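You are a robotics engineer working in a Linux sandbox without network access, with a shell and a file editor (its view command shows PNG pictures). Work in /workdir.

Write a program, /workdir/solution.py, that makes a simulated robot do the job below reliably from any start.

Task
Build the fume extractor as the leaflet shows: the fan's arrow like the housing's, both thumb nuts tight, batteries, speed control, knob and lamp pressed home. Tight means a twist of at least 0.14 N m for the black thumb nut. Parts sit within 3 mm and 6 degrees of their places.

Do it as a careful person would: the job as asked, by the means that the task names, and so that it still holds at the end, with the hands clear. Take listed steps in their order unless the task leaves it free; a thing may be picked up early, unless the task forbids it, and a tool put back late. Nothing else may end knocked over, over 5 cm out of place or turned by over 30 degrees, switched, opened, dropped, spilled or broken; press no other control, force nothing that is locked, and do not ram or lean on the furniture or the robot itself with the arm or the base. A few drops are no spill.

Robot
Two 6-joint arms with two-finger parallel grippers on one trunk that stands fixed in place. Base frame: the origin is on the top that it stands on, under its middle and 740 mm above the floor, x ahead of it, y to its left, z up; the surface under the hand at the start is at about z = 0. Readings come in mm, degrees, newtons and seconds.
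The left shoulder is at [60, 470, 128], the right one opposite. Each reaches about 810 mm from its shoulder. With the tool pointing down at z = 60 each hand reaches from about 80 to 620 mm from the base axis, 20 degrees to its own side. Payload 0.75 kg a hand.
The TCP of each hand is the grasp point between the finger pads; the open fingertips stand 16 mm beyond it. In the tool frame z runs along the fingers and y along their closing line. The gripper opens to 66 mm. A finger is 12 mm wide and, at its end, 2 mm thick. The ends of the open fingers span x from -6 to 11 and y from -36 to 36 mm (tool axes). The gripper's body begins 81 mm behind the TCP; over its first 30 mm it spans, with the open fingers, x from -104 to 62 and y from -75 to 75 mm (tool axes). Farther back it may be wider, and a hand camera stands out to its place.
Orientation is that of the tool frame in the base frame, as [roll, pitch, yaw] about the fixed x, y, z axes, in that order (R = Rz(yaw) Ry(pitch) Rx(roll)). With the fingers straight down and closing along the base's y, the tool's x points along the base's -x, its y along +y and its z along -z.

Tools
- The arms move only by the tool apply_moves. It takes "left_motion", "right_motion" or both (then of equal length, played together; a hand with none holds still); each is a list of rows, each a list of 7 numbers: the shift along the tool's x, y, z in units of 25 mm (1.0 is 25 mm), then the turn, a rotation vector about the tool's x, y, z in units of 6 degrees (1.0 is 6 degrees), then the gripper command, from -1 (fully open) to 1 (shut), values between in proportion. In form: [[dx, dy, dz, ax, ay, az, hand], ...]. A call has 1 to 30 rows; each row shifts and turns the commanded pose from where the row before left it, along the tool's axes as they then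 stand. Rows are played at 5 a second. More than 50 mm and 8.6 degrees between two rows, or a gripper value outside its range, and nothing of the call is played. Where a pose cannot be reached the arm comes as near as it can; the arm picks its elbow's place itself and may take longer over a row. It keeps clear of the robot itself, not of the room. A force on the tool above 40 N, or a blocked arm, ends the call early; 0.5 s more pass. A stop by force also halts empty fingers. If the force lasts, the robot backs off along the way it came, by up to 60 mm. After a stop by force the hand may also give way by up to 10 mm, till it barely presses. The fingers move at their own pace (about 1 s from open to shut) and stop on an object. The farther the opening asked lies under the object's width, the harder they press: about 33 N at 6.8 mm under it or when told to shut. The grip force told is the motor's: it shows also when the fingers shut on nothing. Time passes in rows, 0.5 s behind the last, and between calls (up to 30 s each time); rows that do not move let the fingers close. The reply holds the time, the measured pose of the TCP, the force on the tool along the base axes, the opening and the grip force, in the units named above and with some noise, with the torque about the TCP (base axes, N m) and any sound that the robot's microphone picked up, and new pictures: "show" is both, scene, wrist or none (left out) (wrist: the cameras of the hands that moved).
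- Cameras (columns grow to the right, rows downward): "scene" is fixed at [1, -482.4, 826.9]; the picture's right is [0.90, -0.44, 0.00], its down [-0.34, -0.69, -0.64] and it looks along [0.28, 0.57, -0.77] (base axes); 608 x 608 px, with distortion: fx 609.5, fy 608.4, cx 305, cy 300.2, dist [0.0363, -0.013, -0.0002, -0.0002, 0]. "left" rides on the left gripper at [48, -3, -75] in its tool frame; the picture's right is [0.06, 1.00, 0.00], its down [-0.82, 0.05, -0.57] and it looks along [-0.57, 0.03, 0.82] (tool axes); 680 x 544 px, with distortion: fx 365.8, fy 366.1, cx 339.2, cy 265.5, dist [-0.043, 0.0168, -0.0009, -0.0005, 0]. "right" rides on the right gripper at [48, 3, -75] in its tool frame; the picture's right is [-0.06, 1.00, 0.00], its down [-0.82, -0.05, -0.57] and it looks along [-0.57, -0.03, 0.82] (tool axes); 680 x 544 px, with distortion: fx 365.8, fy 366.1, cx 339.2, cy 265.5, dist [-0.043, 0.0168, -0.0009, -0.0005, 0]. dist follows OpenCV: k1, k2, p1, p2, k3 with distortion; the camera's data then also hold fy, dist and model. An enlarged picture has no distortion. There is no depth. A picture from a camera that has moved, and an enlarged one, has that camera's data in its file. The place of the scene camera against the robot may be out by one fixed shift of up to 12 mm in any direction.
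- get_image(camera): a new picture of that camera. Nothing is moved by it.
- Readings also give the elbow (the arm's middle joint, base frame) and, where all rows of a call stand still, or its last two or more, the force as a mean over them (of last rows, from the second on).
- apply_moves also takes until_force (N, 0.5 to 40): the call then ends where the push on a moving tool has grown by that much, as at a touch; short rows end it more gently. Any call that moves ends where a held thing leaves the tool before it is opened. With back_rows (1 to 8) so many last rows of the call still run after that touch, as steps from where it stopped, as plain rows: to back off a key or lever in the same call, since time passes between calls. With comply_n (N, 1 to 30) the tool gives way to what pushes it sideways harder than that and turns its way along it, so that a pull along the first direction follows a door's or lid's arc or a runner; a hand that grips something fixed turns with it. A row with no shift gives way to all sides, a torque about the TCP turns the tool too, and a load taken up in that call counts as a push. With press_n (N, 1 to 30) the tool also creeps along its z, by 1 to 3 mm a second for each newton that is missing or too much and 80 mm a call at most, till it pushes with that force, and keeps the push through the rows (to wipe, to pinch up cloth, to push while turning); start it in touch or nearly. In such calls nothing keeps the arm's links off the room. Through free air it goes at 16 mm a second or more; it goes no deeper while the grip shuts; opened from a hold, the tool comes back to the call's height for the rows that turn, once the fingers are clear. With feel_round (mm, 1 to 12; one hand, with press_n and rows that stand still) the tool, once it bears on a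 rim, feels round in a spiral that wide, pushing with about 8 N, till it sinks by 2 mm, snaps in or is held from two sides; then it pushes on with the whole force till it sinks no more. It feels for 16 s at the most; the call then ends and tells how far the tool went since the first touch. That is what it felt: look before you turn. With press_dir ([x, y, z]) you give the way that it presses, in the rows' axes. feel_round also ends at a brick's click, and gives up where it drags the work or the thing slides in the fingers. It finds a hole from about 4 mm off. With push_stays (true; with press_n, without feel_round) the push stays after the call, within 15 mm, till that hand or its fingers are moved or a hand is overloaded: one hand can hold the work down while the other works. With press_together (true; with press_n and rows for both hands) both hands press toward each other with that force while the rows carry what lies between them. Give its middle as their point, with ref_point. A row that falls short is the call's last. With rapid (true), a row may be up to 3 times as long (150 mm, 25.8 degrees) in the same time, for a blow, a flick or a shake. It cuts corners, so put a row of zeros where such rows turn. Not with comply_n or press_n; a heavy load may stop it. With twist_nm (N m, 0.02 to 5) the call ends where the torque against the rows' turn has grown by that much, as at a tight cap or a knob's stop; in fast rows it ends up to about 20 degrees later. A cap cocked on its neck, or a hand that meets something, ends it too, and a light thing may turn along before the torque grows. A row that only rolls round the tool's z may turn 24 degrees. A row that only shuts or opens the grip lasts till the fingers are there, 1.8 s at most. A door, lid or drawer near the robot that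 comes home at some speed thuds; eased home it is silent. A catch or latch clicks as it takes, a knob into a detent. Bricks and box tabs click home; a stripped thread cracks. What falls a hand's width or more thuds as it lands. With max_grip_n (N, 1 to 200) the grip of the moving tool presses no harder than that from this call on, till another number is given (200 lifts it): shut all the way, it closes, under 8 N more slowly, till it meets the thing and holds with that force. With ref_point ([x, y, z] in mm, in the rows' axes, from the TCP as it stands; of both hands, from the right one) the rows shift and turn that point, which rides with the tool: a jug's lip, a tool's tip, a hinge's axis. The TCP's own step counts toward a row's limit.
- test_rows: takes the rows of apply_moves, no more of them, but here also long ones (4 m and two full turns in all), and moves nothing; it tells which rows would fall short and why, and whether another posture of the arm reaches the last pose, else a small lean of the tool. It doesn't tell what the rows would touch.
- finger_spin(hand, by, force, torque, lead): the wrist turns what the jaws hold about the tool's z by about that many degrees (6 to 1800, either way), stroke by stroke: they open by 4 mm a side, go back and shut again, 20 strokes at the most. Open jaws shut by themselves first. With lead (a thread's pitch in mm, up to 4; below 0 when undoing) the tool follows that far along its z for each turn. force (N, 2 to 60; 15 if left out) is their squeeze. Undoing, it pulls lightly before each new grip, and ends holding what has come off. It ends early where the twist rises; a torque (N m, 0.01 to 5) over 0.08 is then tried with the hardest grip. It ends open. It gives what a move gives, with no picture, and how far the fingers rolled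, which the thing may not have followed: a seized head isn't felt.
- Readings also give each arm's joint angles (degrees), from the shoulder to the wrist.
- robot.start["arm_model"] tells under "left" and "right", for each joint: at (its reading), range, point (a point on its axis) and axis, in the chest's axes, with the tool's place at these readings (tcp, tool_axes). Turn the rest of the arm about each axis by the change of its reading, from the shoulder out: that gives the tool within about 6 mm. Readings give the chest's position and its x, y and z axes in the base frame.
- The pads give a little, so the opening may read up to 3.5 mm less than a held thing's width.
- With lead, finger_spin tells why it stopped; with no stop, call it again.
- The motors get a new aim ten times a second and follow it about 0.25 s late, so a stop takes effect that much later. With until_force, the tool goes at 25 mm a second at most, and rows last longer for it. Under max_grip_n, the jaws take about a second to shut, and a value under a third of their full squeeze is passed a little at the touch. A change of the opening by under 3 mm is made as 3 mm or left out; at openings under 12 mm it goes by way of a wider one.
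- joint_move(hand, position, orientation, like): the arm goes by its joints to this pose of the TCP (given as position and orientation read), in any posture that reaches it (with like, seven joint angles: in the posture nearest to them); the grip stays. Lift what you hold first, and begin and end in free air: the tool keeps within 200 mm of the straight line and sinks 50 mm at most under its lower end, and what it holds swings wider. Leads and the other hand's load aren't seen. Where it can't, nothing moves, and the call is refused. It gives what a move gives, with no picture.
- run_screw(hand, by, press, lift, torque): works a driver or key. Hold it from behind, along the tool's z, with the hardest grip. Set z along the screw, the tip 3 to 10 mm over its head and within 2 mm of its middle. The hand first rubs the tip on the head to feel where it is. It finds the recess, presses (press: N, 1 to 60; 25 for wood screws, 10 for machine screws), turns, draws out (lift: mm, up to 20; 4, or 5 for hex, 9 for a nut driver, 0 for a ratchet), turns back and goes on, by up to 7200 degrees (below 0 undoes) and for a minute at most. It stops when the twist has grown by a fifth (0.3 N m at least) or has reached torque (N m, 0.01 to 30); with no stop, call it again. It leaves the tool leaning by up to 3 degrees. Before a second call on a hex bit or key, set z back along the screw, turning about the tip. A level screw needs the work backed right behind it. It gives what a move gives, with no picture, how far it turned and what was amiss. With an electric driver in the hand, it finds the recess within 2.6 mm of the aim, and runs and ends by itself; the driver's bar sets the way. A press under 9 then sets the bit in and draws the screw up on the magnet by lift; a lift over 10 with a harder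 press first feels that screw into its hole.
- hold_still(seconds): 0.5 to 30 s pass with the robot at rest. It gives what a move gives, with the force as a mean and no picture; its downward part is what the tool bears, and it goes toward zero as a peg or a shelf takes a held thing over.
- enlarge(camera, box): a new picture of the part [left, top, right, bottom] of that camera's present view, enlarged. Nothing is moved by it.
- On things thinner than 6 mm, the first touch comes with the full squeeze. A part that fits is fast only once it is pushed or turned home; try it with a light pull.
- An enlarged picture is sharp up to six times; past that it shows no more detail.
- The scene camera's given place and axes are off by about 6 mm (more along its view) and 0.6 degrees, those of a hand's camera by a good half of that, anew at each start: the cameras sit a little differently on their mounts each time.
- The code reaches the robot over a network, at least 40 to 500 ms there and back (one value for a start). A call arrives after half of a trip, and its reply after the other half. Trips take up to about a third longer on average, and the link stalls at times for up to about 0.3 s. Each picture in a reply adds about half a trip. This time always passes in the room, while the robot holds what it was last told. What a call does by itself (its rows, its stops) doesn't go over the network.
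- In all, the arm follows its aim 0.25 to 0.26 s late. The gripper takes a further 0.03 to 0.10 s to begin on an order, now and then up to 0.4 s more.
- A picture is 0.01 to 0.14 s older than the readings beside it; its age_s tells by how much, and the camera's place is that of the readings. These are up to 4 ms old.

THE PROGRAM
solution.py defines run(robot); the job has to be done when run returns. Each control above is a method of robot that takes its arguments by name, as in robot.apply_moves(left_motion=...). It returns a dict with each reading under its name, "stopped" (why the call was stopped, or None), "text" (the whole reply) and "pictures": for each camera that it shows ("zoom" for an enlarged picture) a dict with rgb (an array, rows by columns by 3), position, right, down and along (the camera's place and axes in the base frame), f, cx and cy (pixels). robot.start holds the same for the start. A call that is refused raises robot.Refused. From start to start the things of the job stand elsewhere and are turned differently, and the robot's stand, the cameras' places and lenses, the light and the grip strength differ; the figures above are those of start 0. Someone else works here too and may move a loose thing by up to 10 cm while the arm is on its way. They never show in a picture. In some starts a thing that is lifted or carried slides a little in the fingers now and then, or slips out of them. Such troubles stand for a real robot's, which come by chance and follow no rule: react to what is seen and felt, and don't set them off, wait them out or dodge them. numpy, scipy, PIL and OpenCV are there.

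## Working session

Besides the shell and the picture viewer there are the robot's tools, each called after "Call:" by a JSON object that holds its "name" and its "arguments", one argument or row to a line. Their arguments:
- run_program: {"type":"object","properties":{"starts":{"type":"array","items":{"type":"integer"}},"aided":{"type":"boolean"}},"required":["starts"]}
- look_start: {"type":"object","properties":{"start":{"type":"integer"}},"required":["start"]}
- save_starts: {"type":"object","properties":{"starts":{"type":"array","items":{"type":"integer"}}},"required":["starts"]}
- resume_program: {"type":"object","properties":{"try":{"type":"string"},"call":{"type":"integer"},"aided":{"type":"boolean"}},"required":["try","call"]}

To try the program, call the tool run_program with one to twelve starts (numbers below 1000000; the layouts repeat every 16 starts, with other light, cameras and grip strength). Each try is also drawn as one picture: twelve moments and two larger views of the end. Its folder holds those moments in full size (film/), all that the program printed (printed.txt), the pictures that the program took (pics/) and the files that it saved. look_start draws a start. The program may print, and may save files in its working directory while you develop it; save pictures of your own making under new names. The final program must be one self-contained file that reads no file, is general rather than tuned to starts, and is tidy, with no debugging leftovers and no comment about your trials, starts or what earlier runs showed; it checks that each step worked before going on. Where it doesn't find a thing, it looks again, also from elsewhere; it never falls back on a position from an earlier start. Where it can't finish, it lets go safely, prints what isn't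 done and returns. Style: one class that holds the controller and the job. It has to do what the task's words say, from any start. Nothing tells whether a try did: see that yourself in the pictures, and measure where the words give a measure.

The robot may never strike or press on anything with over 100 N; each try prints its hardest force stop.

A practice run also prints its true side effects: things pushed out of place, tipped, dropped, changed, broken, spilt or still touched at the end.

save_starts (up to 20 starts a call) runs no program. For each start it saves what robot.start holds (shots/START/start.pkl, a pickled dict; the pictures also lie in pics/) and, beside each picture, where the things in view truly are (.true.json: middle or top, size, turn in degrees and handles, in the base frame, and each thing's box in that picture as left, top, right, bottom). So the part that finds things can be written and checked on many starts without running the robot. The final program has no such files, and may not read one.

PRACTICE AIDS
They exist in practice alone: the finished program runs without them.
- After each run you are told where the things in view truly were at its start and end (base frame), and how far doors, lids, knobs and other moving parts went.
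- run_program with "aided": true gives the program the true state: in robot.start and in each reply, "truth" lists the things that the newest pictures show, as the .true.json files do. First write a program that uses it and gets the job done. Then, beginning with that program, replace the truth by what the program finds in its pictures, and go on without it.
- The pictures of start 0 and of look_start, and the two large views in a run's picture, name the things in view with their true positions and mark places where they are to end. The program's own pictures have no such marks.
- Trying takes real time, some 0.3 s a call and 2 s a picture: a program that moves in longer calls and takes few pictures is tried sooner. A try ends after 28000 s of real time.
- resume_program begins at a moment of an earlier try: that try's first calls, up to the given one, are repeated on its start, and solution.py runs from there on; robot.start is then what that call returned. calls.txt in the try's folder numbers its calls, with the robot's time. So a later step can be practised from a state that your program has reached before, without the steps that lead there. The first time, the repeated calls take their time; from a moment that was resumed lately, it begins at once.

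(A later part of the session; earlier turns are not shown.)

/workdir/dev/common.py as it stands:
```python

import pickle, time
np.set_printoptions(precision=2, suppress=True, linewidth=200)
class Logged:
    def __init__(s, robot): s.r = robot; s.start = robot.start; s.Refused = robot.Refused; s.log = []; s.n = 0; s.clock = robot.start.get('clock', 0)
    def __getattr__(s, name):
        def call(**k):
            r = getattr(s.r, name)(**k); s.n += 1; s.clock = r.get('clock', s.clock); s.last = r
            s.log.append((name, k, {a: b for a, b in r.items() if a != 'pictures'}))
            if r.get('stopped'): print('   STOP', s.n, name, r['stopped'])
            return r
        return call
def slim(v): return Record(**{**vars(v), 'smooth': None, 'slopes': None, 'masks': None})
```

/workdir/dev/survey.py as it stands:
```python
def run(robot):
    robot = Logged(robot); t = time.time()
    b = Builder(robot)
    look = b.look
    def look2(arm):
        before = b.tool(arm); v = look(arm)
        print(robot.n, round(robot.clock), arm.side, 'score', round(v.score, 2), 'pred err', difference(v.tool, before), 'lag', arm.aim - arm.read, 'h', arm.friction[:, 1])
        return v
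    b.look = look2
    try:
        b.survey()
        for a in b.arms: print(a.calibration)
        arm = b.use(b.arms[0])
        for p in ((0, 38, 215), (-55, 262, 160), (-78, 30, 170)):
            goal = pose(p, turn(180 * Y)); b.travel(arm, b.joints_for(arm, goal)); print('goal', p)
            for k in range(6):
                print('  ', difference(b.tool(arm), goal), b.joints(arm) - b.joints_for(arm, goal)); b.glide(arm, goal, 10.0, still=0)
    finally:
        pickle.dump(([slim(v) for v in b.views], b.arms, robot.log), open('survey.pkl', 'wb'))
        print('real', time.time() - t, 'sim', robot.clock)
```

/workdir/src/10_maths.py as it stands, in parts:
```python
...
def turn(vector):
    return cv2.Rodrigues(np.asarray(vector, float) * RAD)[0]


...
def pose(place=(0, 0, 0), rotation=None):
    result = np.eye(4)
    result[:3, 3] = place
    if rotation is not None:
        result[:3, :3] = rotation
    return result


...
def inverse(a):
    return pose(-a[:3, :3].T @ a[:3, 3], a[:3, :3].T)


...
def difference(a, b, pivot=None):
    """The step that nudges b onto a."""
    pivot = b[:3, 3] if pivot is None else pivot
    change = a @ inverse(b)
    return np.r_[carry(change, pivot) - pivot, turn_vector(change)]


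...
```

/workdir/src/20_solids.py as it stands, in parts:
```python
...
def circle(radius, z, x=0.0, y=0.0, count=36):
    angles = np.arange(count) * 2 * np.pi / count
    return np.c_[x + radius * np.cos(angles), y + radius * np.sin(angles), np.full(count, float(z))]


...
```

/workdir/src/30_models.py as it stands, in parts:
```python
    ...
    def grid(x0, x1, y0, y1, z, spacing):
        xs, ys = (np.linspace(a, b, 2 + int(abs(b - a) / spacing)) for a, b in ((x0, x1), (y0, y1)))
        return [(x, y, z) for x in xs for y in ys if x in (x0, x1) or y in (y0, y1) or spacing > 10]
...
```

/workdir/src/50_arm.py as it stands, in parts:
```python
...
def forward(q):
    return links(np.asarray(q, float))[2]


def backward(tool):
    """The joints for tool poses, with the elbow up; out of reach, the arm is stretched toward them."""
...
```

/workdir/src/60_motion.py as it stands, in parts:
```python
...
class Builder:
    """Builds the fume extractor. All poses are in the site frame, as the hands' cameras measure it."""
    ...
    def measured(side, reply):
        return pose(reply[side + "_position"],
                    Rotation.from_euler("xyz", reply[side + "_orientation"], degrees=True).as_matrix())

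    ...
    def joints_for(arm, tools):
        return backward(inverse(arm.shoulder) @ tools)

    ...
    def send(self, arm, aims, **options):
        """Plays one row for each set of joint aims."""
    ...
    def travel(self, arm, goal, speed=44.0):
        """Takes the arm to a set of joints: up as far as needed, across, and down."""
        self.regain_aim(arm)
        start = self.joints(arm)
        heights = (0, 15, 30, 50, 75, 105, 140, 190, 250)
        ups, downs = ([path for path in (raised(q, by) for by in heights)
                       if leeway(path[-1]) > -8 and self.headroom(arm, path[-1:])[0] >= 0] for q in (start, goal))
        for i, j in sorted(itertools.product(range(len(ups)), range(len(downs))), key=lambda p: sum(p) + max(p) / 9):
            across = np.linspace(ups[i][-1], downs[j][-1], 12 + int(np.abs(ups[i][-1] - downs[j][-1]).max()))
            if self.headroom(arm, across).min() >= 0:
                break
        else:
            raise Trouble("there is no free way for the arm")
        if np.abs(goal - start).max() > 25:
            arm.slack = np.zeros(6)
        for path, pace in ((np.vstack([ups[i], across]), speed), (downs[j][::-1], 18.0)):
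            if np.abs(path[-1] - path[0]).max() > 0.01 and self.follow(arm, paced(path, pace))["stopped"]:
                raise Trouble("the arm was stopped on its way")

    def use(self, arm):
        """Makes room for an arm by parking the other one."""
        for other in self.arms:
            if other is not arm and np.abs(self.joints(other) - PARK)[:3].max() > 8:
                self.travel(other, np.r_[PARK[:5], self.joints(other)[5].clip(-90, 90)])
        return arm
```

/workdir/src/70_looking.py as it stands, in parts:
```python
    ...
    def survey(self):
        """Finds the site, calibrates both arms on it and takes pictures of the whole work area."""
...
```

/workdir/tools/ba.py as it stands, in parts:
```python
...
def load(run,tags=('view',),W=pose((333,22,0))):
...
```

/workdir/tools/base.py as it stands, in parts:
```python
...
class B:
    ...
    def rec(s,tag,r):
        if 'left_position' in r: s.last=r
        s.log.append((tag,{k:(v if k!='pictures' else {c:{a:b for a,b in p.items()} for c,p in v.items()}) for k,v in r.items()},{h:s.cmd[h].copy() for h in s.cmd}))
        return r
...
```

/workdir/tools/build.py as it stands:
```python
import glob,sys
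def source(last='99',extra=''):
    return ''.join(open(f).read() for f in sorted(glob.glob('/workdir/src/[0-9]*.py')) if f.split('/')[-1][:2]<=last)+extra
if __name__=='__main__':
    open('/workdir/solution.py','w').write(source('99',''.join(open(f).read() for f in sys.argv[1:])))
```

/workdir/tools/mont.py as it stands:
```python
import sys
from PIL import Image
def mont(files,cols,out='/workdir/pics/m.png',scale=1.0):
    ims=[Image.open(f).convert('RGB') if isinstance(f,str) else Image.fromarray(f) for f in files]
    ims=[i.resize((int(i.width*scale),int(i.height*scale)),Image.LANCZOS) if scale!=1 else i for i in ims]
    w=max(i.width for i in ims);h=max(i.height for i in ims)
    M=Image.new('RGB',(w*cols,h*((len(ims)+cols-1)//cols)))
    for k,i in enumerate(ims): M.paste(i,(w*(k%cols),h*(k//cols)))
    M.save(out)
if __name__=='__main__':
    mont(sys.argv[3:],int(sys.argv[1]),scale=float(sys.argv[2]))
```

Call:
{"name": "run_program", "arguments": {
  "starts": [0]
}}

```text
start 0: the program crashed; ended at 4 s after 3 calls; force stops 0; side effects: none; picture: runs/008_start0/film.png
truly, at the start (base frame, mm): intake grille middle [278.0, 377.0, 59.0], turned -90.0 degrees; fleece filter middle [278.0, 332.0, 59.0], turned -90.0 degrees; pleated filter middle [278.0, 284.0, 59.0], turned -90.0 degrees; carbon filter middle [278.0, 232.0, 59.0], turned -90.0 degrees; extractor fan middle [278.0, 174.0, 52.0], turned -90.0 degrees; intake grille middle [393.0, 377.0, 59.0], turned -90.0 degrees; extractor lid middle [419.0, 277.0, 30.0], turned 78.0 degrees; black thumb nut middle [292.0, -301.0, 14.0], turned 22.0 degrees; slide-in battery middle [387.0, 151.0, 18.0], turned 177.0 degrees; black thumb nut middle [190.0, -22.0, 8.0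], turned 100.0 degrees; slide-in battery middle [227.0, -242.0, 18.0], turned 76.0 degrees; speed control middle [152.0, -149.0, 13.0], turned -21.0 degrees; speed knob middle [350.0, -95.0, 16.0], turned 16.0 degrees; pilot lamp middle [220.0, -297.0, 16.0], turned -55.0 degrees; extractor housing middle [306.0, 22.0, 67.0], turned -90.0 degrees; extractor work board middle [338.0, 32.0, 13.0], turned -90.0 degrees
truly, at the end (base frame, mm): intake grille middle [278.0, 377.0, 59.0], turned -90.0 degrees; fleece filter middle [278.0, 332.0, 59.0], turned -90.0 degrees; pleated filter middle [278.0, 284.0, 59.0], turned -90.0 degrees; carbon filter middle [278.0, 232.0, 59.0], turned -90.0 degrees; extractor fan middle [278.0, 174.0, 52.0], turned -90.0 degrees; intake grille middle [393.0, 377.0, 59.0], turned -90.0 degrees; extractor lid middle [419.0, 277.0, 30.0], turned 78.0 degrees; black thumb nut middle [292.0, -301.0, 14.0], turned 22.0 degrees; slide-in battery middle [387.0, 151.0, 18.0], turned 177.0 degrees; black thumb nut middle [190.0, -22.0, 8.0], turned 100.0 degrees; slide-in battery middle [227.0, -242.0, 18.0], turned 76.0 degrees; speed control middle [152.0, -149.0, 13.0], turned -21.0 degrees; speed knob middle [350.0, -95.0, 16.0], turned 16.0 degrees; pilot lamp middle [220.0, -297.0, 16.0], turned -55.0 degrees; extractor housing middle [306.0, 22.0, 67.0], turned -90.0 degrees; extractor work board middle [338.0, 32.0, 13.0], turned -90.0 degrees
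real 4.190213918685913 sim 4.0
Traceback (most recent call last):
  File "solution.py", line 1322, in run
    b.survey()
    ~~~~~~~~^^
  File "solution.py", line 1291, in survey
    views.append(self.look_at(arm, np.array([-30.0, 0, 30]), views, distance=(280, 380), slant=40))
                 ~~~~~~~~~~~~^^^^^^^^^^^^^^^^^^^^^^^^^^^^^^^^^^^^^^^^^^^^^^^^^^^^^^^^^^^^^^^^^^^^^
  File "solution.py", line 1248, in look_at
    self.travel(arm, options[(self.effort(arm, options) - 10 * novelty).argmin()])
    ~~~~~~~~~~~^^^^^^^^^^^^^^^^^^^^^^^^^^^^^^^^^^^^^^^^^^^^^^^^^^^^^^^^^^^^^^^^^^^
  File "solution.py", line 1172, in travel
    raise Trouble("there is no free way for the arm")
<run_path>.Trouble: there is no free way for the arm
```

```bash
cd /workdir; wc -l src/*; sed -i 's/if leeway(path\[-1\]) > -8 and self.headroom(arm, path\[-1:\])\[0\] >= 0\] for q in (start, goal))/if path[-1][1] > LOWEST[1] and self.headroom(arm, path[-1:])[0] >= 0] for q in (start, goal))/' src/60_motion.py; grep -n "LOWEST\[1\]" src/60_motion.py; python3 tools/build.py dev/common.py dev/survey.py
```

```text
   78 src/10_maths.py
  129 src/20_solids.py
  185 src/30_models.py
  199 src/40_vision.py
  246 src/45_finding.py
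  131 src/50_arm.py
   39 src/55_room.py
  178 src/60_motion.py
  112 src/70_looking.py
    1 src/99_end.py
 1298 total
159:                       if path[-1][1] > LOWEST[1] and self.headroom(arm, path[-1:])[0] >= 0] for q in (start, goal))
```

Call:
{"name": "run_program", "arguments": {
  "starts": [0]
}}

```text
start 0: the program ran to its end; ended at 110 s after 58 calls; force stops 0; side effects: none; picture: runs/009_start0/film.png
truly, at the start (base frame, mm): intake grille middle [278.0, 377.0, 59.0], turned -90.0 degrees; fleece filter middle [278.0, 332.0, 59.0], turned -90.0 degrees; pleated filter middle [278.0, 284.0, 59.0], turned -90.0 degrees; carbon filter middle [278.0, 232.0, 59.0], turned -90.0 degrees; extractor fan middle [278.0, 174.0, 52.0], turned -90.0 degrees; intake grille middle [393.0, 377.0, 59.0], turned -90.0 degrees; extractor lid middle [419.0, 277.0, 30.0], turned 78.0 degrees; black thumb nut middle [292.0, -301.0, 14.0], turned 22.0 degrees; slide-in battery middle [387.0, 151.0, 18.0], turned 177.0 degrees; black thumb nut middle [190.0, -22.0, 8.0], turned 100.0 degrees; slide-in battery middle [227.0, -242.0, 18.0], turned 76.0 degrees; speed control middle [152.0, -149.0, 13.0], turned -21.0 degrees; speed knob middle [350.0, -95.0, 16.0], turned 16.0 degrees; pilot lamp middle [220.0, -297.0, 16.0], turned -55.0 degrees; extractor housing middle [306.0, 22.0, 67.0], turned -90.0 degrees; extractor work board middle [338.0, 32.0, 13.0], turned -90.0 degrees
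truly, at the end (base frame, mm): intake grille middle [278.0, 377.0, 59.0], turned -90.0 degrees; fleece filter middle [278.0, 332.0, 59.0], turned -90.0 degrees; pleated filter middle [278.0, 284.0, 59.0], turned -90.0 degrees; carbon filter middle [278.0, 232.0, 59.0], turned -90.0 degrees; extractor fan middle [278.0, 174.0, 52.0], turned -90.0 degrees; intake grille middle [393.0, 377.0, 59.0], turned -90.0 degrees; extractor lid middle [419.0, 277.0, 30.0], turned 78.0 degrees; black thumb nut middle [292.0, -301.0, 14.0], turned 22.0 degrees; slide-in battery middle [387.0, 151.0, 18.0], turned 177.0 degrees; black thumb nut middle [190.0, -22.0, 8.0], turned 100.0 degrees; slide-in battery middle [227.0, -242.0, 18.0], turned 76.0 degrees; speed control middle [152.0, -149.0, 13.0], turned -21.0 degrees; speed knob middle [350.0, -95.0, 16.0], turned 16.0 degrees; pilot lamp middle [220.0, -297.0, 16.0], turned -55.0 degrees; extractor housing middle [306.0, 22.0, 67.0], turned -90.0 degrees; extractor work board middle [338.0, 32.0, 13.0], turned -90.0 degrees
.48 0.28 0.18 0.3 ]
31 74 left score 0.58 pred err [-2.02 -0.52 -0.29 -0.19  0.37 -0.12] lag [ 0.36 -0.4  -1.48 -0.26  0.34 -0.5 ] h [0.37 0.4  0.49 0.27 0.18 0.32]
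33 79 left score 0.65 pred err [-0.96  0.72  0.28 -0.37  0.11 -0.02] lag [ 0.13 -0.81  0.01 -0.09 -0.23  0.  ] h [0.36 0.33 0.6  0.22 0.23 0.29]
35 82 left score 0.67 pred err [-0.24  0.5   0.84 -0.14 -0.03 -0.11] lag [ 0.28 -0.44 -0.56 -0.15  0.28  0.33] h [0.36 0.32 0.58 0.22 0.24 0.31]
37 86 left score 0.6 pred err [ 0.02  0.15 -0.82  0.07  0.12 -0.06] lag [ 0.18 -0.18 -1.18 -0.19  0.09 -0.54] h [0.36 0.25 0.49 0.17 0.2  0.38]
[[-7.21  4.1  -0.01 -0.06  0.05  0.98]
 [-4.09  2.21  0.69 -0.16 -0.1  -0.01]
 [ 0.98 -0.51  0.41 -2.21 -0.08  1.16]
 [ 0.   -0.01  0.   -0.12 -0.12  0.  ]
 [-0.01  0.02 -0.01 -0.04  0.01 -0.02]]
[[ 9.78  0.9  -0.05 -0.05  0.    0.9 ]
 [-3.39 -2.25  3.43  0.06 -0.06  0.09]
 [ 0.9   0.18 -0.06 -1.   -1.52  4.16]
 [ 0.   -0.07 -0.01 -0.04 -0.15  0.  ]
 [-0.02  0.   -0.01  0.02  0.02  0.01]]
goal (0, 38, 215)
   [-1.37 -0.26 -2.27  0.36  0.37  0.05] [-0.1   0.24  0.05 -0.11  0.22 -0.18]
   [ 0.59 -1.59 -1.28 -0.09 -0.38 -0.15] [-0.15  0.13  0.03  0.28 -0.44  0.05]
   [ 0.68  0.12 -0.5  -0.03  0.27  0.2 ] [ 0.17  0.18 -0.2  -0.24  0.14 -0.08]
   [ 0.96  0.05 -3.86  0.08  0.21 -0.03] [ 0.15  0.13  0.53 -0.14 -0.47  0.15]
   [-1.   -0.61 -1.34  0.23  0.14 -0.08] [-0.14  0.19 -0.06  0.01  0.14 -0.06]
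   [-0.09 -0.03 -0.78  0.19  0.11 -0.17] [-0.01  0.18 -0.14  0.01  0.19  0.16]
goal (-55, 262, 160)
   [-0.19 -3.19  5.03 -0.62 -0.68  0.45] [-0.5  -0.46 -0.53 -0.01  0.07 -0.95]
   [ 0.64  1.22 -0.07 -0.03 -0.08 -0.23] [ 0.25 -0.11  0.12  0.03 -0.1   0.47]
   [-1.84  0.81 -1.53  0.49  0.57 -0.15] [-0.12  0.21  0.1  -0.01  0.45  0.03]
   [-1.25  0.1   0.16  0.16  0.12 -0.17] [-0.18 -0.07  0.04  0.04  0.22 -0.02]
   [ 0.99  0.87  0.75 -0.11 -0.26  0.27] [ 0.2  -0.18  0.03  0.09 -0.12 -0.09]
   [-0.    0.89  0.49 -0.11  0.15 -0.12] [ 0.26 -0.11  0.01 -0.19  0.14  0.42]
goal (-78, 30, 170)
   [ 0.27  2.69 -3.35  0.45 -0.02 -0.13] [ 0.08 -0.15  0.88  0.21 -0.32  0.2 ]
   [ 0.61 -1.21 -0.49 -0.05  0.08 -0.06] [ 0.04  0.29 -0.35 -0.09  0.06  0.11]
   [ 0.29 -0.94 -0.81 -0.05  0.12 -0.05] [ 0.04  0.22 -0.19 -0.13 -0.03  0.1 ]
   [ 0.24  0.65 -0.84  0.08  0.03 -0.04] [ 0.06 -0.03  0.21  0.   -0.1   0.1 ]
   [0.13 0.07 0.38 0.03 0.06 0.14] [ 0.04  0.03 -0.12 -0.04  0.14 -0.11]
   [ 0.28 -0.02  0.75  0.06 -0.08  0.08] [-0.01  0.04 -0.2   0.09  0.19 -0.09]
real 126.21654462814331 sim 110.1
```

```bash
cd /workdir; head -22 runs/009_start0/printed.txt | cut -c1-170; cat > tools/lib.py <<'E'
import sys,pickle,time,glob,os,json;sys.path.insert(0,'/workdir/tools')
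from build import source
from mont import mont
exec(source('98'))
np.set_printoptions(precision=2,suppress=True,linewidth=220)
def fat(v):
    v.smooth=cv2.GaussianBlur(v.rgb.astype(np.float32),(0,0),.7);return v
def aims(log,side):
    """replays commanded joints from a call log"""
    base=pose((60,470 if side=='left' else -470,128));C=None;out=[]
    for n,k,r in log:
        if n=='joint_move' and k['hand']==side: C=pose(k['position'],Rotation.from_euler('xyz',k['orientation'],degrees=True).as_matrix())
        elif n=='apply_moves' and side+'_motion' in k:
            for row in k[side+'_motion']: C=C@pose(np.array(row[:3])*25,turn(np.array(row[3:6])*6))
        else: continue
        out.append(Record(t=r['clock'],aim=backward(inverse(base)@C),read=backward(inverse(base)@Builder.measured(side,r)),r=r,k=k,n=n))
    return out
E
cat > /tmp/t.py <<'E'
exec(open('/workdir/tools/lib.py').read())
V,A,log=pickle.load(open('/workdir/runs/009_start0/survey.pkl','rb'))
S=aims(log,'left')
for a,b in zip(S[-22:],S[-21:]): print(b.t,len(b.k['left_motion']),'daim',b.aim-a.aim,'dread',b.read-a.read,'lag',b.aim-b.read)
E
python3 /tmp/t.py
```

```text
5 7 right score 0.79 pred err [ 2.69 10.94 -7.13 -1.25 -0.41 -2.91] lag [-0.21 -2.08 -0.03  0.42 -0.38  0.16] h [0.37 0.58 0.47 0.26 0.21 0.32]
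7 12 right score 0.8 pred err [ 0.05 -2.23  4.14  1.65 -0.01  0.17] lag [ 0.46 -1.78 -0.29 -0.46  0.06  0.04] h [0.36 0.57 0.46 0.32 0.19 0.26]
9 19 right score 0.79 pred err [-1.38 -1.18 -2.4   0.19  0.31 -0.17] lag [-0.03 -0.83 -0.56 -0.48  0.01  0.57] h [0.32 0.55 0.46 0.25 0.2  0.26]
11 25 right score 0.85 pred err [ 0.54  2.05  2.51 -0.31  0.44 -0.13] lag [ 0.29 -0.41 -0.47 -0.03 -0.17 -0.37] h [0.28 0.44 0.3  0.13 0.12 0.33]
13 29 right score 0.85 pred err [-0.36  0.29 -0.14  0.11  0.11 -0.02] lag [-0.27 -0.62 -0.53  0.44 -0.39 -0.1 ] h [0.29 0.43 0.3  0.19 0.11 0.28]
15 34 right score 0.79 pred err [-0.49  0.81  0.49 -0.3   0.01 -0.05] lag [-0.2  -1.65  0.38 -0.11 -0.51  0.15] h [0.29 0.49 0.4  0.23 0.11 0.29]
18 45 right score 0.81 pred err [-0.42  0.06  0.51  0.15 -0.11  0.11] lag [ 0.11 -0.74 -0.5  -0.27 -0.86 -0.39] h [0.24 0.5  0.44 0.23 0.12 0.29]
20 48 right score 0.54 pred err [-0.84  0.08  0.44 -0.02  0.08  0.04] lag [ 0.2  -2.21  0.16 -0.05 -0.94  0.56] h [0.24 0.58 0.41 0.19 0.12 0.35]
22 52 right score 0.71 pred err [-0.11 -0.14  0.74 -0.14 -0.02  0.08] lag [ 0.23 -1.68  0.29  0.15  0.07 -0.45] h [0.25 0.56 0.42 0.2  0.27 0.4 ]
24 57 right score 0.78 pred err [ 0.06  0.72  0.35 -0.42  0.09 -0.1 ] lag [-0.23 -0.46 -0.13 -0.28 -0.14  0.61] h [0.24 0.6  0.41 0.21 0.2  0.44]
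27 64 left score 0.73 pred err [ 2.19 10.29  2.66 -2.    0.03  1.82] lag [-0.43 -0.6  -0.87 -0.57 -0.11 -0.35] h [0.43 0.39 0.47 0.23 0.19 0.32]
29 69 left score 0.67 pred err [7.46 0.67 4.53 0.86 0.18 0.88] lag [-0.14 -0.5  -0.96  0.22  0.02  0.19] h [0.42 0.4  0.48 0.28 0.18 0.3 ]
31 74 left score 0.58 pred err [-2.02 -0.52 -0.29 -0.19  0.37 -0.12] lag [ 0.36 -0.4  -1.48 -0.26  0.34 -0.5 ] h [0.37 0.4  0.49 0.27 0.18 0.32]
33 79 left score 0.65 pred err [-0.96  0.72  0.28 -0.37  0.11 -0.02] lag [ 0.13 -0.81  0.01 -0.09 -0.23  0.  ] h [0.36 0.33 0.6  0.22 0.23 0.29]
35 82 left score 0.67 pred err [-0.24  0.5   0.84 -0.14 -0.03 -0.11] lag [ 0.28 -0.44 -0.56 -0.15  0.28  0.33] h [0.36 0.32 0.58 0.22 0.24 0.31]
37 86 left score 0.6 pred err [ 0.02  0.15 -0.82  0.07  0.12 -0.06] lag [ 0.18 -0.18 -1.18 -0.19  0.09 -0.54] h [0.36 0.25 0.49 0.17 0.2  0.38]
[[-7.21  4.1  -0.01 -0.06  0.05  0.98]
 [-4.09  2.21  0.69 -0.16 -0.1  -0.01]
 [ 0.98 -0.51  0.41 -2.21 -0.08  1.16]
 [ 0.   -0.01  0.   -0.12 -0.12  0.  ]
 [-0.01  0.02 -0.01 -0.04  0.01 -0.02]]
[[ 9.78  0.9  -0.05 -0.05  0.    0.9 ]
88.8 11 daim [-31.21  28.02 -47.48  23.25  12.65  24.91] dread [-30.64  28.24 -47.43  22.89  12.47  24.  ] lag [-0.39 -0.41 -1.23  0.17  0.27  0.37]
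89.7 1 daim [ 0.8  -0.68 -0.05  0.12 -0.53  0.18] dread [-0.03 -0.07 -0.01  0.39 -0.64  0.23] lag [ 0.44 -1.02 -1.27 -0.1   0.37  0.32]
90.6 1 daim [ 0.15 -0.13 -0.03 -0.61  0.45 -0.88] dread [ 0.32  0.05 -0.23 -0.6   0.56 -0.16] lag [ 0.27 -1.2  -1.06 -0.11  0.26 -0.4 ]
91.5 1 daim [-0.93 -0.15  1.1   0.44 -0.23  0.84] dread [-0.04 -0.04  0.74  0.19 -0.59  0.26] lag [-0.62 -1.3  -0.71  0.14  0.62  0.18]
92.4 1 daim [-0.14 -0.11 -0.95  0.13  0.42 -0.81] dread [-0.29  0.06 -0.6   0.14  0.58 -0.25] lag [-0.47 -1.47 -1.05  0.13  0.46 -0.38]
93.2 1 daim [ 0.96 -0.16  0.45 -0.12 -0.23  0.69] dread [ 0.15 -0.02 -0.07  0.    0.08  0.25] lag [ 0.35 -1.61 -0.53  0.    0.14  0.06]
94.1 1 daim [-0.4  -0.14  0.13 -0.   -0.17 -0.68] dread [ 0.02 -0.03 -0.06  0.17 -0.01 -0.15] lag [-0.07 -1.73 -0.34 -0.17 -0.01 -0.47]
97.1 10 daim [ 15.91 -41.42  66.17  -0.2  -24.88  15.99] dread [ 14.99 -41.91  65.69  -0.27 -24.84  14.51] lag [ 0.85 -1.23  0.15 -0.1  -0.06  1.01]
98.1 1 daim [ 0.5   1.23  0.53  0.13 -0.07  0.94] dread [ 0.74  0.31  0.65  0.04 -0.17  1.41] lag [ 0.6  -0.32  0.02 -0.01  0.04  0.54]
99.0 1 daim [-1.07  0.11 -0.69 -0.12  0.38 -1.01] dread [-0.39  0.32 -0.04 -0.04  0.52 -0.47] lag [-0.09 -0.53 -0.63 -0.09 -0.1  -0.  ]
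99.8 1 daim [ 0.85 -0.95 -0.1   0.13 -0.44 -0.03] dread [-0.04 -0.24 -0.06  0.05 -0.2  -0.05] lag [ 0.8  -1.24 -0.67 -0.01 -0.34  0.02]
100.7 1 daim [ 0.16  0.8  -0.03 -0.12 -0.2   0.6 ] dread [ 0.38 -0.15 -0.01  0.05 -0.34 -0.04] lag [ 0.59 -0.29 -0.69 -0.18 -0.21  0.66]
101.6 1 daim [-0.95  0.16 -0.02 -0.07  0.29  0.09] dread [ 0.04  0.07 -0.02 -0.28  0.23  0.51] lag [-0.4  -0.21 -0.69  0.02 -0.14  0.23]
102.5 1 daim [-0.24  0.09  0.34  0.45 -0.24 -0.83] dread [-0.48  0.01  0.    0.35 -0.22 -0.48] lag [-0.15 -0.13 -0.36  0.11 -0.16 -0.12]
104.8 8 daim [-23.95  33.17 -44.51  -0.32  11.31 -24.1 ] dread [-23.83  33.04 -43.3    0.03  10.87 -23.9 ] lag [-0.27  0.   -1.57 -0.24  0.27 -0.32]
105.8 1 daim [-0.08  0.15 -0.88 -0.2   0.32 -0.2 ] dread [-0.04  0.44 -1.23 -0.29  0.38 -0.09] lag [-0.31 -0.29 -1.21 -0.14  0.22 -0.43]
106.7 1 daim [-0.04 -1.12  1.04  0.32 -0.19 -0.1 ] dread [-0.   -0.03  0.18  0.04 -0.06 -0.01] lag [-0.35 -1.37 -0.35  0.14  0.08 -0.51]
107.5 1 daim [-0.03 -0.22  0.18  0.13  0.15 -0.08] dread [ 0.02 -0.26  0.4   0.13 -0.09  0.  ] lag [-0.4  -1.34 -0.57  0.14  0.33 -0.6 ]
108.4 1 daim [-0.05  1.09 -0.98 -0.14  0.08 -0.08] dread [-0.02  0.03 -0.35 -0.04  0.24 -0.21] lag [-0.42 -0.27 -1.2   0.04  0.18 -0.47]
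109.3 1 daim [-0.03 -1.06  0.83  0.14 -0.25  0.62] dread [-0.05  0.05 -0.07  0.13  0.07  0.05] lag [-0.4  -1.38 -0.3   0.05 -0.15  0.11]
110.1 1 daim [ 0.46 -0.03  0.17 -0.4  -0.16  0.09] dread [ 0.04 -0.07  0.1  -0.35 -0.09  0.06] lag [ 0.03 -1.34 -0.23  0.   -0.22  0.14]
```

```bash
cd /workdir; cat > /tmp/t.py <<'E'
exec(open('/workdir/tools/lib.py').read())
L=pickle.load(open('/workdir/runs/007_start6/log.pkl','rb'))
base=pose((60,470,128));R=[]
for tag,r,c in L:
    if 'left_position' in r: R.append((tag,r['clock'],backward(inverse(base)@c['left']),backward(inverse(base)@Builder.measured('left',r))))
from collections import Counter
print(Counter(t for t,*_ in R))
import matplotlib;matplotlib.use('Agg');import matplotlib.pyplot as plt
f,ax=plt.subplots(6,1,figsize=(16,13))
t=np.array([r[1] for r in R]);a=np.array([r[2] for r in R]);q=np.array([r[3] for r in R])
n=slice(1,110)
for j in range(6):
    ax[j].plot(t[n],a[n,j],'r.-');ax[j].plot(t[n],q[n,j],'b.-');ax[j].grid();m=np.median(a[n,j]);ax[j].set_ylim(m-3,m+3)
plt.tight_layout();plt.savefig('pics/m.png',dpi=90)
E
python3 /tmp/t.py
```

```text
Counter({'stair': 40, 'up': 7, 'ramp': 6, 'goq': 5, 'still': 2, 'jm': 2, 'touch': 1, 'press': 1})Traceback (most recent call last):
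  File "/tmp/t.py", line 8, in <module>
    import matplotlib;matplotlib.use('Agg');import matplotlib.pyplot as plt
    ^^^^^^^^^^^^^^^^^
ModuleNotFoundError: No module named 'matplotlib'
```

View /workdir/pics/m.png

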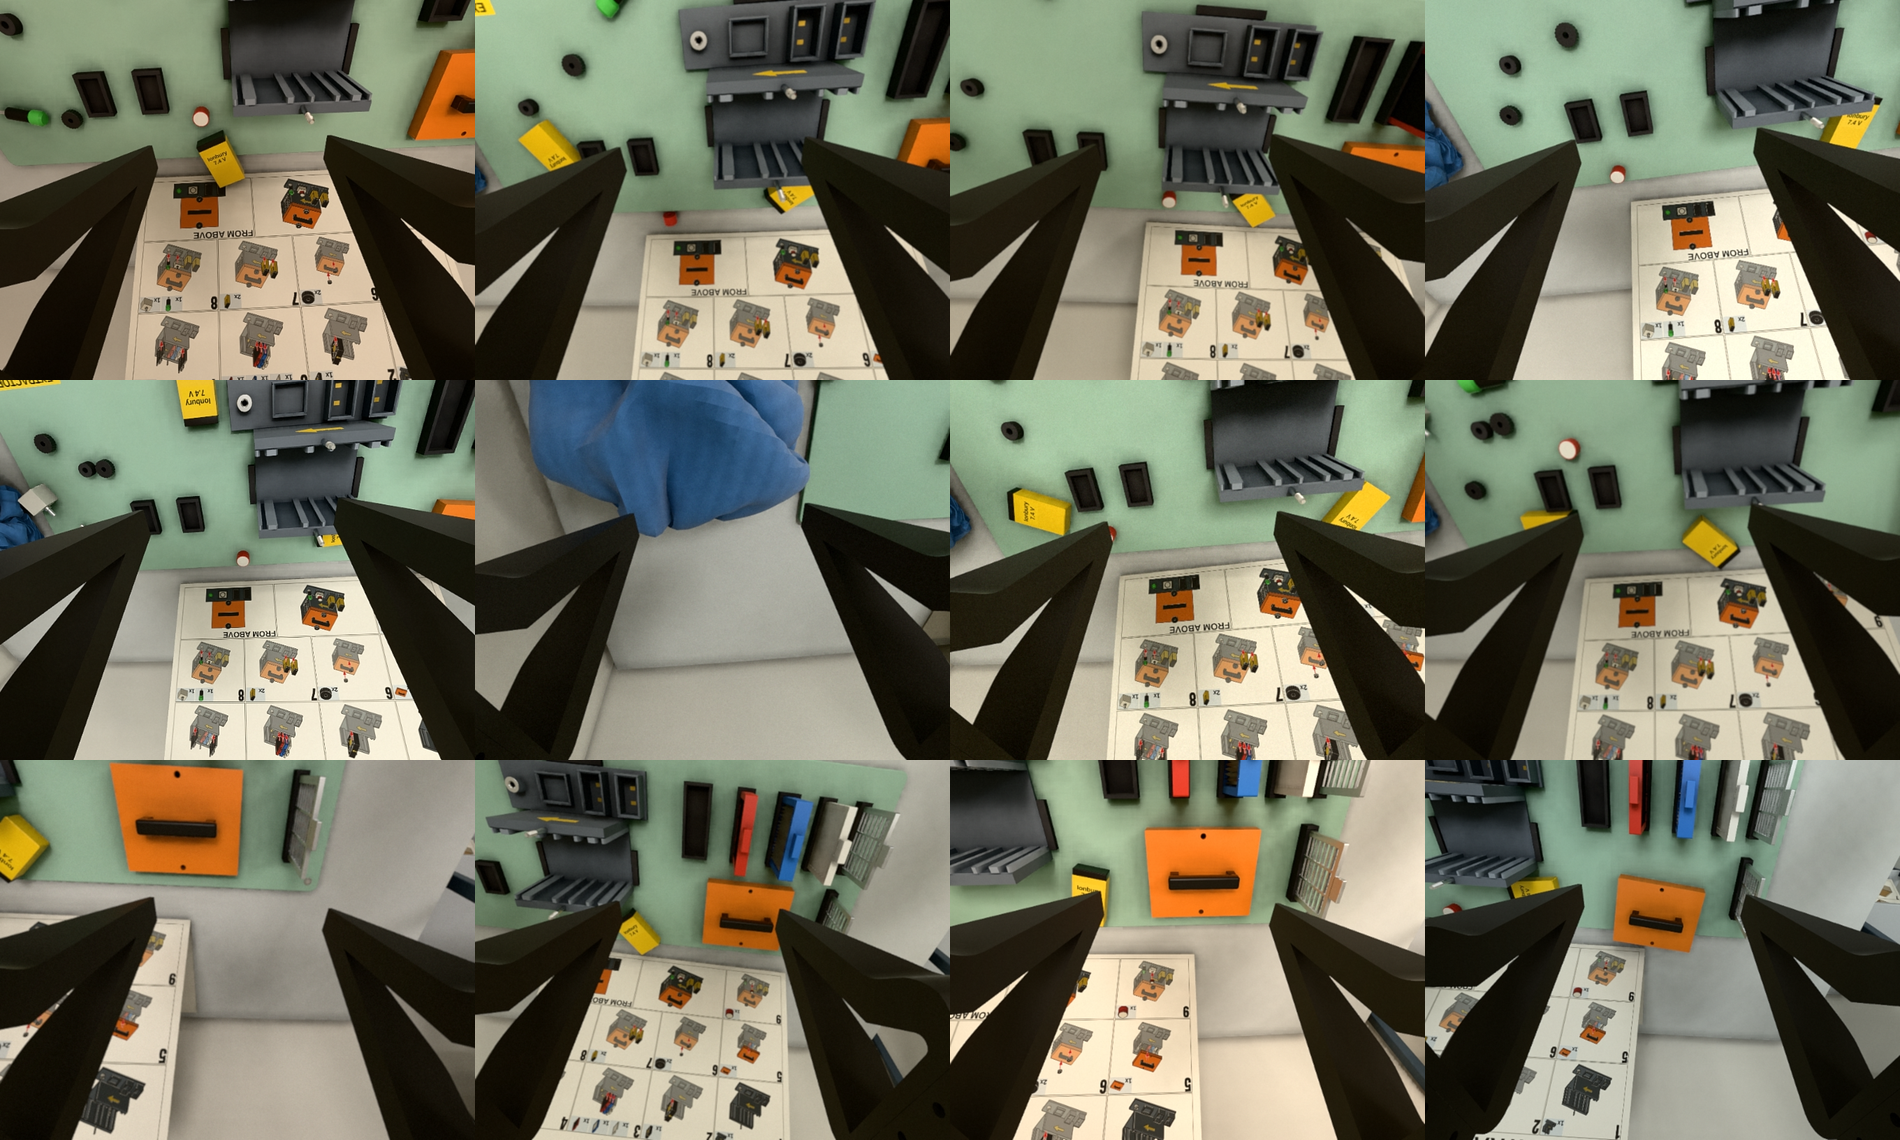

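```bash
cd /workdir; cat >> tools/lib.py <<'E'
def plot(series,out='/workdir/pics/m.png',W=1500,H=190):
    """series: list of (title,[(x,y,colour)...])"""
    im=np.full((H*len(series),W,3),255,np.uint8)
    for i,(title,curves) in enumerate(series):
        xs=np.concatenate([c[0] for c in curves]);ys=np.concatenate([c[1] for c in curves])
        f=lambda x,y:np.c_[50+(x-xs.min())/(np.ptp(xs)+1e-9)*(W-60),i*H+H-8-(y-ys.min())/(np.ptp(ys)+1e-9)*(H-16)].astype(np.int32)
        st=10**np.floor(np.log10(np.ptp(ys)/2+1e-9));st*=1 if np.ptp(ys)/st<9 else 2 if np.ptp(ys)/st<14 else 5
        for y in np.arange(np.ceil(ys.min()/st)*st,ys.max(),st):
            p=f(np.array([xs.min(),xs.max()]),np.array([y,y]));cv2.line(im,p[0],p[1],(215,215,215));cv2.putText(im,f'{y:.1f}',(2,p[0,1]+4),0,.4,(0,0,0))
        for x,y,c in curves:
            p=f(np.array(x),np.array(y));cv2.polylines(im,[p],False,c,1,cv2.LINE_AA)
            for q in p: cv2.circle(im,q,2,c,-1)
        cv2.putText(im,title,(60,i*H+16),0,.5,(0,0,0))
    cv2.imwrite(out,im)
E
cat > dev/stair.py <<'E'
def run(robot):
    robot = Logged(robot); b = Builder(robot)
    for a in b.arms: a.shoulder = a.rough_shoulder = pose((-333, -22, 0)) @ a.base
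    arm = b.use(b.arms[0])
    try:
        b.travel(arm, b.joints_for(arm, pose((0, 58, 215), turn(180 * Y))))
        a0 = arm.aim.copy()
        for d, n in ((.08, 22), (-.08, 40), (.08, 36)):
            for i in range(n): b.send(arm, (arm.aim + d)[None])
        for i in range(4): b.send(arm, np.tile(arm.aim, (5, 1)))
        for d, n in ((-.5, 8), (.5, 8)):
            for i in range(n): b.send(arm, arm.aim + d * np.linspace(.2, 1, 5)[:, None])
    finally:
        pickle.dump(robot.log, open('log.pkl', 'wb'))
E
python3 tools/build.py dev/common.py dev/stair.py
```

```text
(no output)
```

Call:
{"name": "run_program", "arguments": {
  "starts": [0,3]
}}

```text
start 0: the program ran to its end; ended at 129 s after 122 calls; force stops 0; side effects: none; picture: runs/010_start0/film.png
truly, at the start (base frame, mm): intake grille middle [278.0, 377.0, 59.0], turned -90.0 degrees; fleece filter middle [278.0, 332.0, 59.0], turned -90.0 degrees; pleated filter middle [278.0, 284.0, 59.0], turned -90.0 degrees; carbon filter middle [278.0, 232.0, 59.0], turned -90.0 degrees; extractor fan middle [278.0, 174.0, 52.0], turned -90.0 degrees; intake grille middle [393.0, 377.0, 59.0], turned -90.0 degrees; extractor lid middle [419.0, 277.0, 30.0], turned 78.0 degrees; black thumb nut middle [292.0, -301.0, 14.0], turned 22.0 degrees; slide-in battery middle [387.0, 151.0, 18.0], turned 177.0 degrees; black thumb nut middle [190.0, -22.0, 8.0], turned 100.0 degrees; slide-in battery middle [227.0, -242.0, 18.0], turned 76.0 degrees; speed control middle [152.0, -149.0, 13.0], turned -21.0 degrees; speed knob middle [350.0, -95.0, 16.0], turned 16.0 degrees; pilot lamp middle [220.0, -297.0, 16.0], turned -55.0 degrees; extractor housing middle [306.0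, 22.0, 67.0], turned -90.0 degrees; extractor work board middle [338.0, 32.0, 13.0], turned -90.0 degrees
truly, at the end (base frame, mm): intake grille middle [278.0, 377.0, 59.0], turned -90.0 degrees; fleece filter middle [278.0, 332.0, 59.0], turned -90.0 degrees; pleated filter middle [278.0, 284.0, 59.0], turned -90.0 degrees; carbon filter middle [278.0, 232.0, 59.0], turned -90.0 degrees; extractor fan middle [278.0, 174.0, 52.0], turned -90.0 degrees; intake grille middle [393.0, 377.0, 59.0], turned -90.0 degrees; extractor lid middle [419.0, 277.0, 30.0], turned 78.0 degrees; black thumb nut middle [292.0, -301.0, 14.0], turned 22.0 degrees; slide-in battery middle [387.0, 151.0, 18.0], turned 177.0 degrees; black thumb nut middle [190.0, -22.0, 8.0], turned 100.0 degrees; slide-in battery middle [227.0, -242.0, 18.0], turned 76.0 degrees; speed control middle [152.0, -149.0, 13.0], turned -21.0 degrees; speed knob middle [350.0, -95.0, 16.0], turned 16.0 degrees; pilot lamp middle [220.0, -297.0, 16.0], turned -55.0 degrees; extractor housing middle [306.0, 22.0, 67.0], turned -90.0 degrees; extractor work board middle [338.0, 32.0, 13.0], turned -90.0 degrees

start 3: the program ran to its end; ended at 119 s after 122 calls; force stops 0; side effects: none; picture: runs/010_start3/film.png
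truly, at the start (base frame, mm): intake grille middle [278.0, 377.0, 59.0], turned -90.0 degrees; fleece filter middle [278.0, 332.0, 59.0], turned -90.0 degrees; pleated filter middle [278.0, 284.0, 59.0], turned -90.0 degrees; carbon filter middle [278.0, 232.0, 59.0], turned -90.0 degrees; extractor fan middle [147.0, 65.0, 40.0], turned -52.0 degrees; intake grille middle [393.0, 377.0, 59.0], turned -90.0 degrees; extractor lid middle [403.0, 257.0, 30.0], turned -90.0 degrees; black thumb nut middle [246.0, -164.0, 14.0], turned 91.0 degrees; slide-in battery middle [470.0, -9.0, 18.0], turned -11.0 degrees; black thumb nut middle [379.0, -238.0, 14.0], turned 142.0 degrees; slide-in battery middle [342.0, -333.0, 18.0], turned 165.0 degrees; speed control middle [138.0, -134.0, 13.0], turned -61.0 degrees; speed knob middle [457.0, -139.0, 16.0], turned -133.0 degrees; pilot lamp middle [225.0, -218.0, 16.0], turned -165.0 degrees; extractor housing middle [306.0, 22.0, 67.0], turned -90.0 degrees; extractor work board middle [338.0, 32.0, 13.0], turned -90.0 degrees
truly, at the end (base frame, mm): intake grille middle [278.0, 377.0, 59.0], turned -90.0 degrees; fleece filter middle [278.0, 332.0, 59.0], turned -90.0 degrees; pleated filter middle [278.0, 284.0, 59.0], turned -90.0 degrees; carbon filter middle [278.0, 232.0, 59.0], turned -90.0 degrees; extractor fan middle [147.0, 65.0, 40.0], turned -52.0 degrees; intake grille middle [393.0, 377.0, 59.0], turned -90.0 degrees; extractor lid middle [403.0, 257.0, 30.0], turned -90.0 degrees; black thumb nut middle [246.0, -164.0, 14.0], turned 91.0 degrees; slide-in battery middle [470.0, -9.0, 18.0], turned -11.0 degrees; black thumb nut middle [379.0, -238.0, 14.0], turned 142.0 degrees; slide-in battery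 middle [342.0, -333.0, 18.0], turned 165.0 degrees; speed control middle [138.0, -134.0, 13.0], turned -61.0 degrees; speed knob middle [457.0, -139.0, 16.0], turned -133.0 degrees; pilot lamp middle [225.0, -218.0, 16.0], turned -165.0 degrees; extractor housing middle [306.0, 22.0, 67.0], turned -90.0 degrees; extractor work board middle [338.0, 32.0, 13.0], turned -90.0 degrees
```

```bash
cd /workdir; ls runs; cat > /tmp/t.py <<'E'
exec(open('/workdir/tools/lib.py').read())
S=aims(pickle.load(open(sorted(glob.glob('/workdir/runs/*/log.pkl'))[-2],'rb')),'left')[1:]
t=np.array([s.t for s in S]);a=np.array([s.aim for s in S]);q=np.array([s.read for s in S])
plot([(f'J{j+1}',[(t,a[:,j]-a[0,j],(0,0,255)),(t,q[:,j]-a[0,j],(255,0,0))]) for j in range(6)],H=220)
E
python3 /tmp/t.py
```

```text
002_start5
003_start5
004_start5
005_start7
006_start7
007_start6
008_start0
009_start0
010_start0
010_start3
```

View /workdir/pics/m.png

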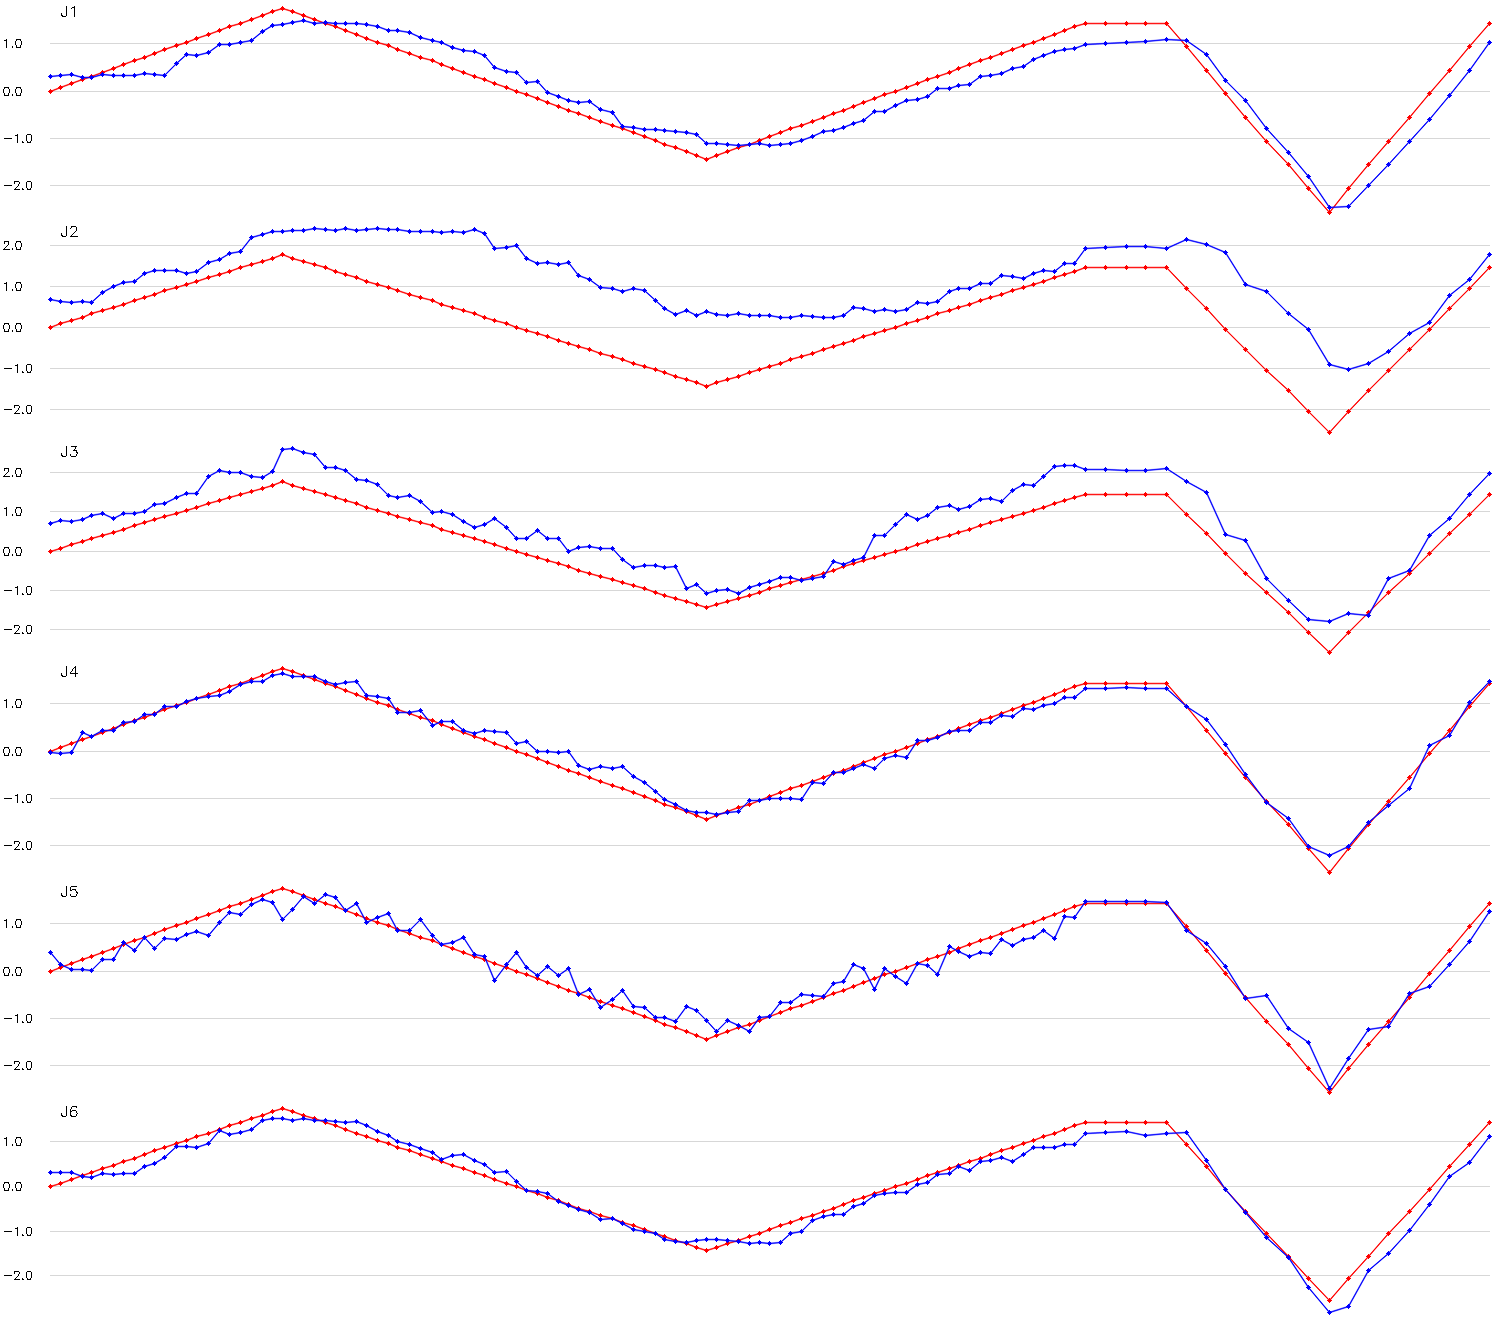

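```bash
cd /workdir; cat > /tmp/t.py <<'E'
exec(open('/workdir/tools/lib.py').read())
for f in sorted(glob.glob('/workdir/runs/010*/log.pkl')):
    S=aims(pickle.load(open(f,'rb')),'left')[1:]
    t=np.array([s.t for s in S]);a=np.array([s.aim for s in S]);q=np.array([s.read for s in S])
    d=np.diff(q-a,axis=0)[[*range(10,22),*range(44,62),*range(76,98)]]
    print(d.std(0));print(np.corrcoef(d.T))
    e=np.array([difference(forward(x),forward(y)) for x,y in zip(q,a)]);R=turn(-a[0,0]*Z);e=np.c_[e[:,:3]@R.T,e[:,3:]@R.T]
    print(np.diff(e,axis=0)[[*range(10,22),*range(44,62),*range(76,98)]].std(0))
plot([(n,[(t,e[:,j],(255,0,0))]) for j,n in enumerate(['radial','tang','z','rx','ry','rz'])],H=150)
E
python3 /tmp/t.py
```

```text
[0.08 0.11 0.18 0.09 0.23 0.09]
[[ 1.   -0.14  0.34 -0.51 -0.21  0.41]
 [-0.14  1.   -0.5   0.35  0.59  0.23]
 [ 0.34 -0.5   1.   -0.4  -0.61 -0.03]
 [-0.51  0.35 -0.4   1.    0.54  0.04]
 [-0.21  0.59 -0.61  0.54  1.    0.2 ]
 [ 0.41  0.23 -0.03  0.04  0.2   1.  ]]
[0.6  0.57 0.91 0.09 0.24 0.09]
[0.08 0.13 0.15 0.11 0.23 0.07]
[[ 1.    0.34 -0.03 -0.31  0.16  0.8 ]
 [ 0.34  1.   -0.35  0.05  0.79  0.38]
 [-0.03 -0.35  1.    0.22 -0.5   0.01]
 [-0.31  0.05  0.22  1.    0.1  -0.11]
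 [ 0.16  0.79 -0.5   0.1   1.    0.15]
 [ 0.8   0.38  0.01 -0.11  0.15  1.  ]]
[0.6  0.62 1.09 0.11 0.3  0.04]
```

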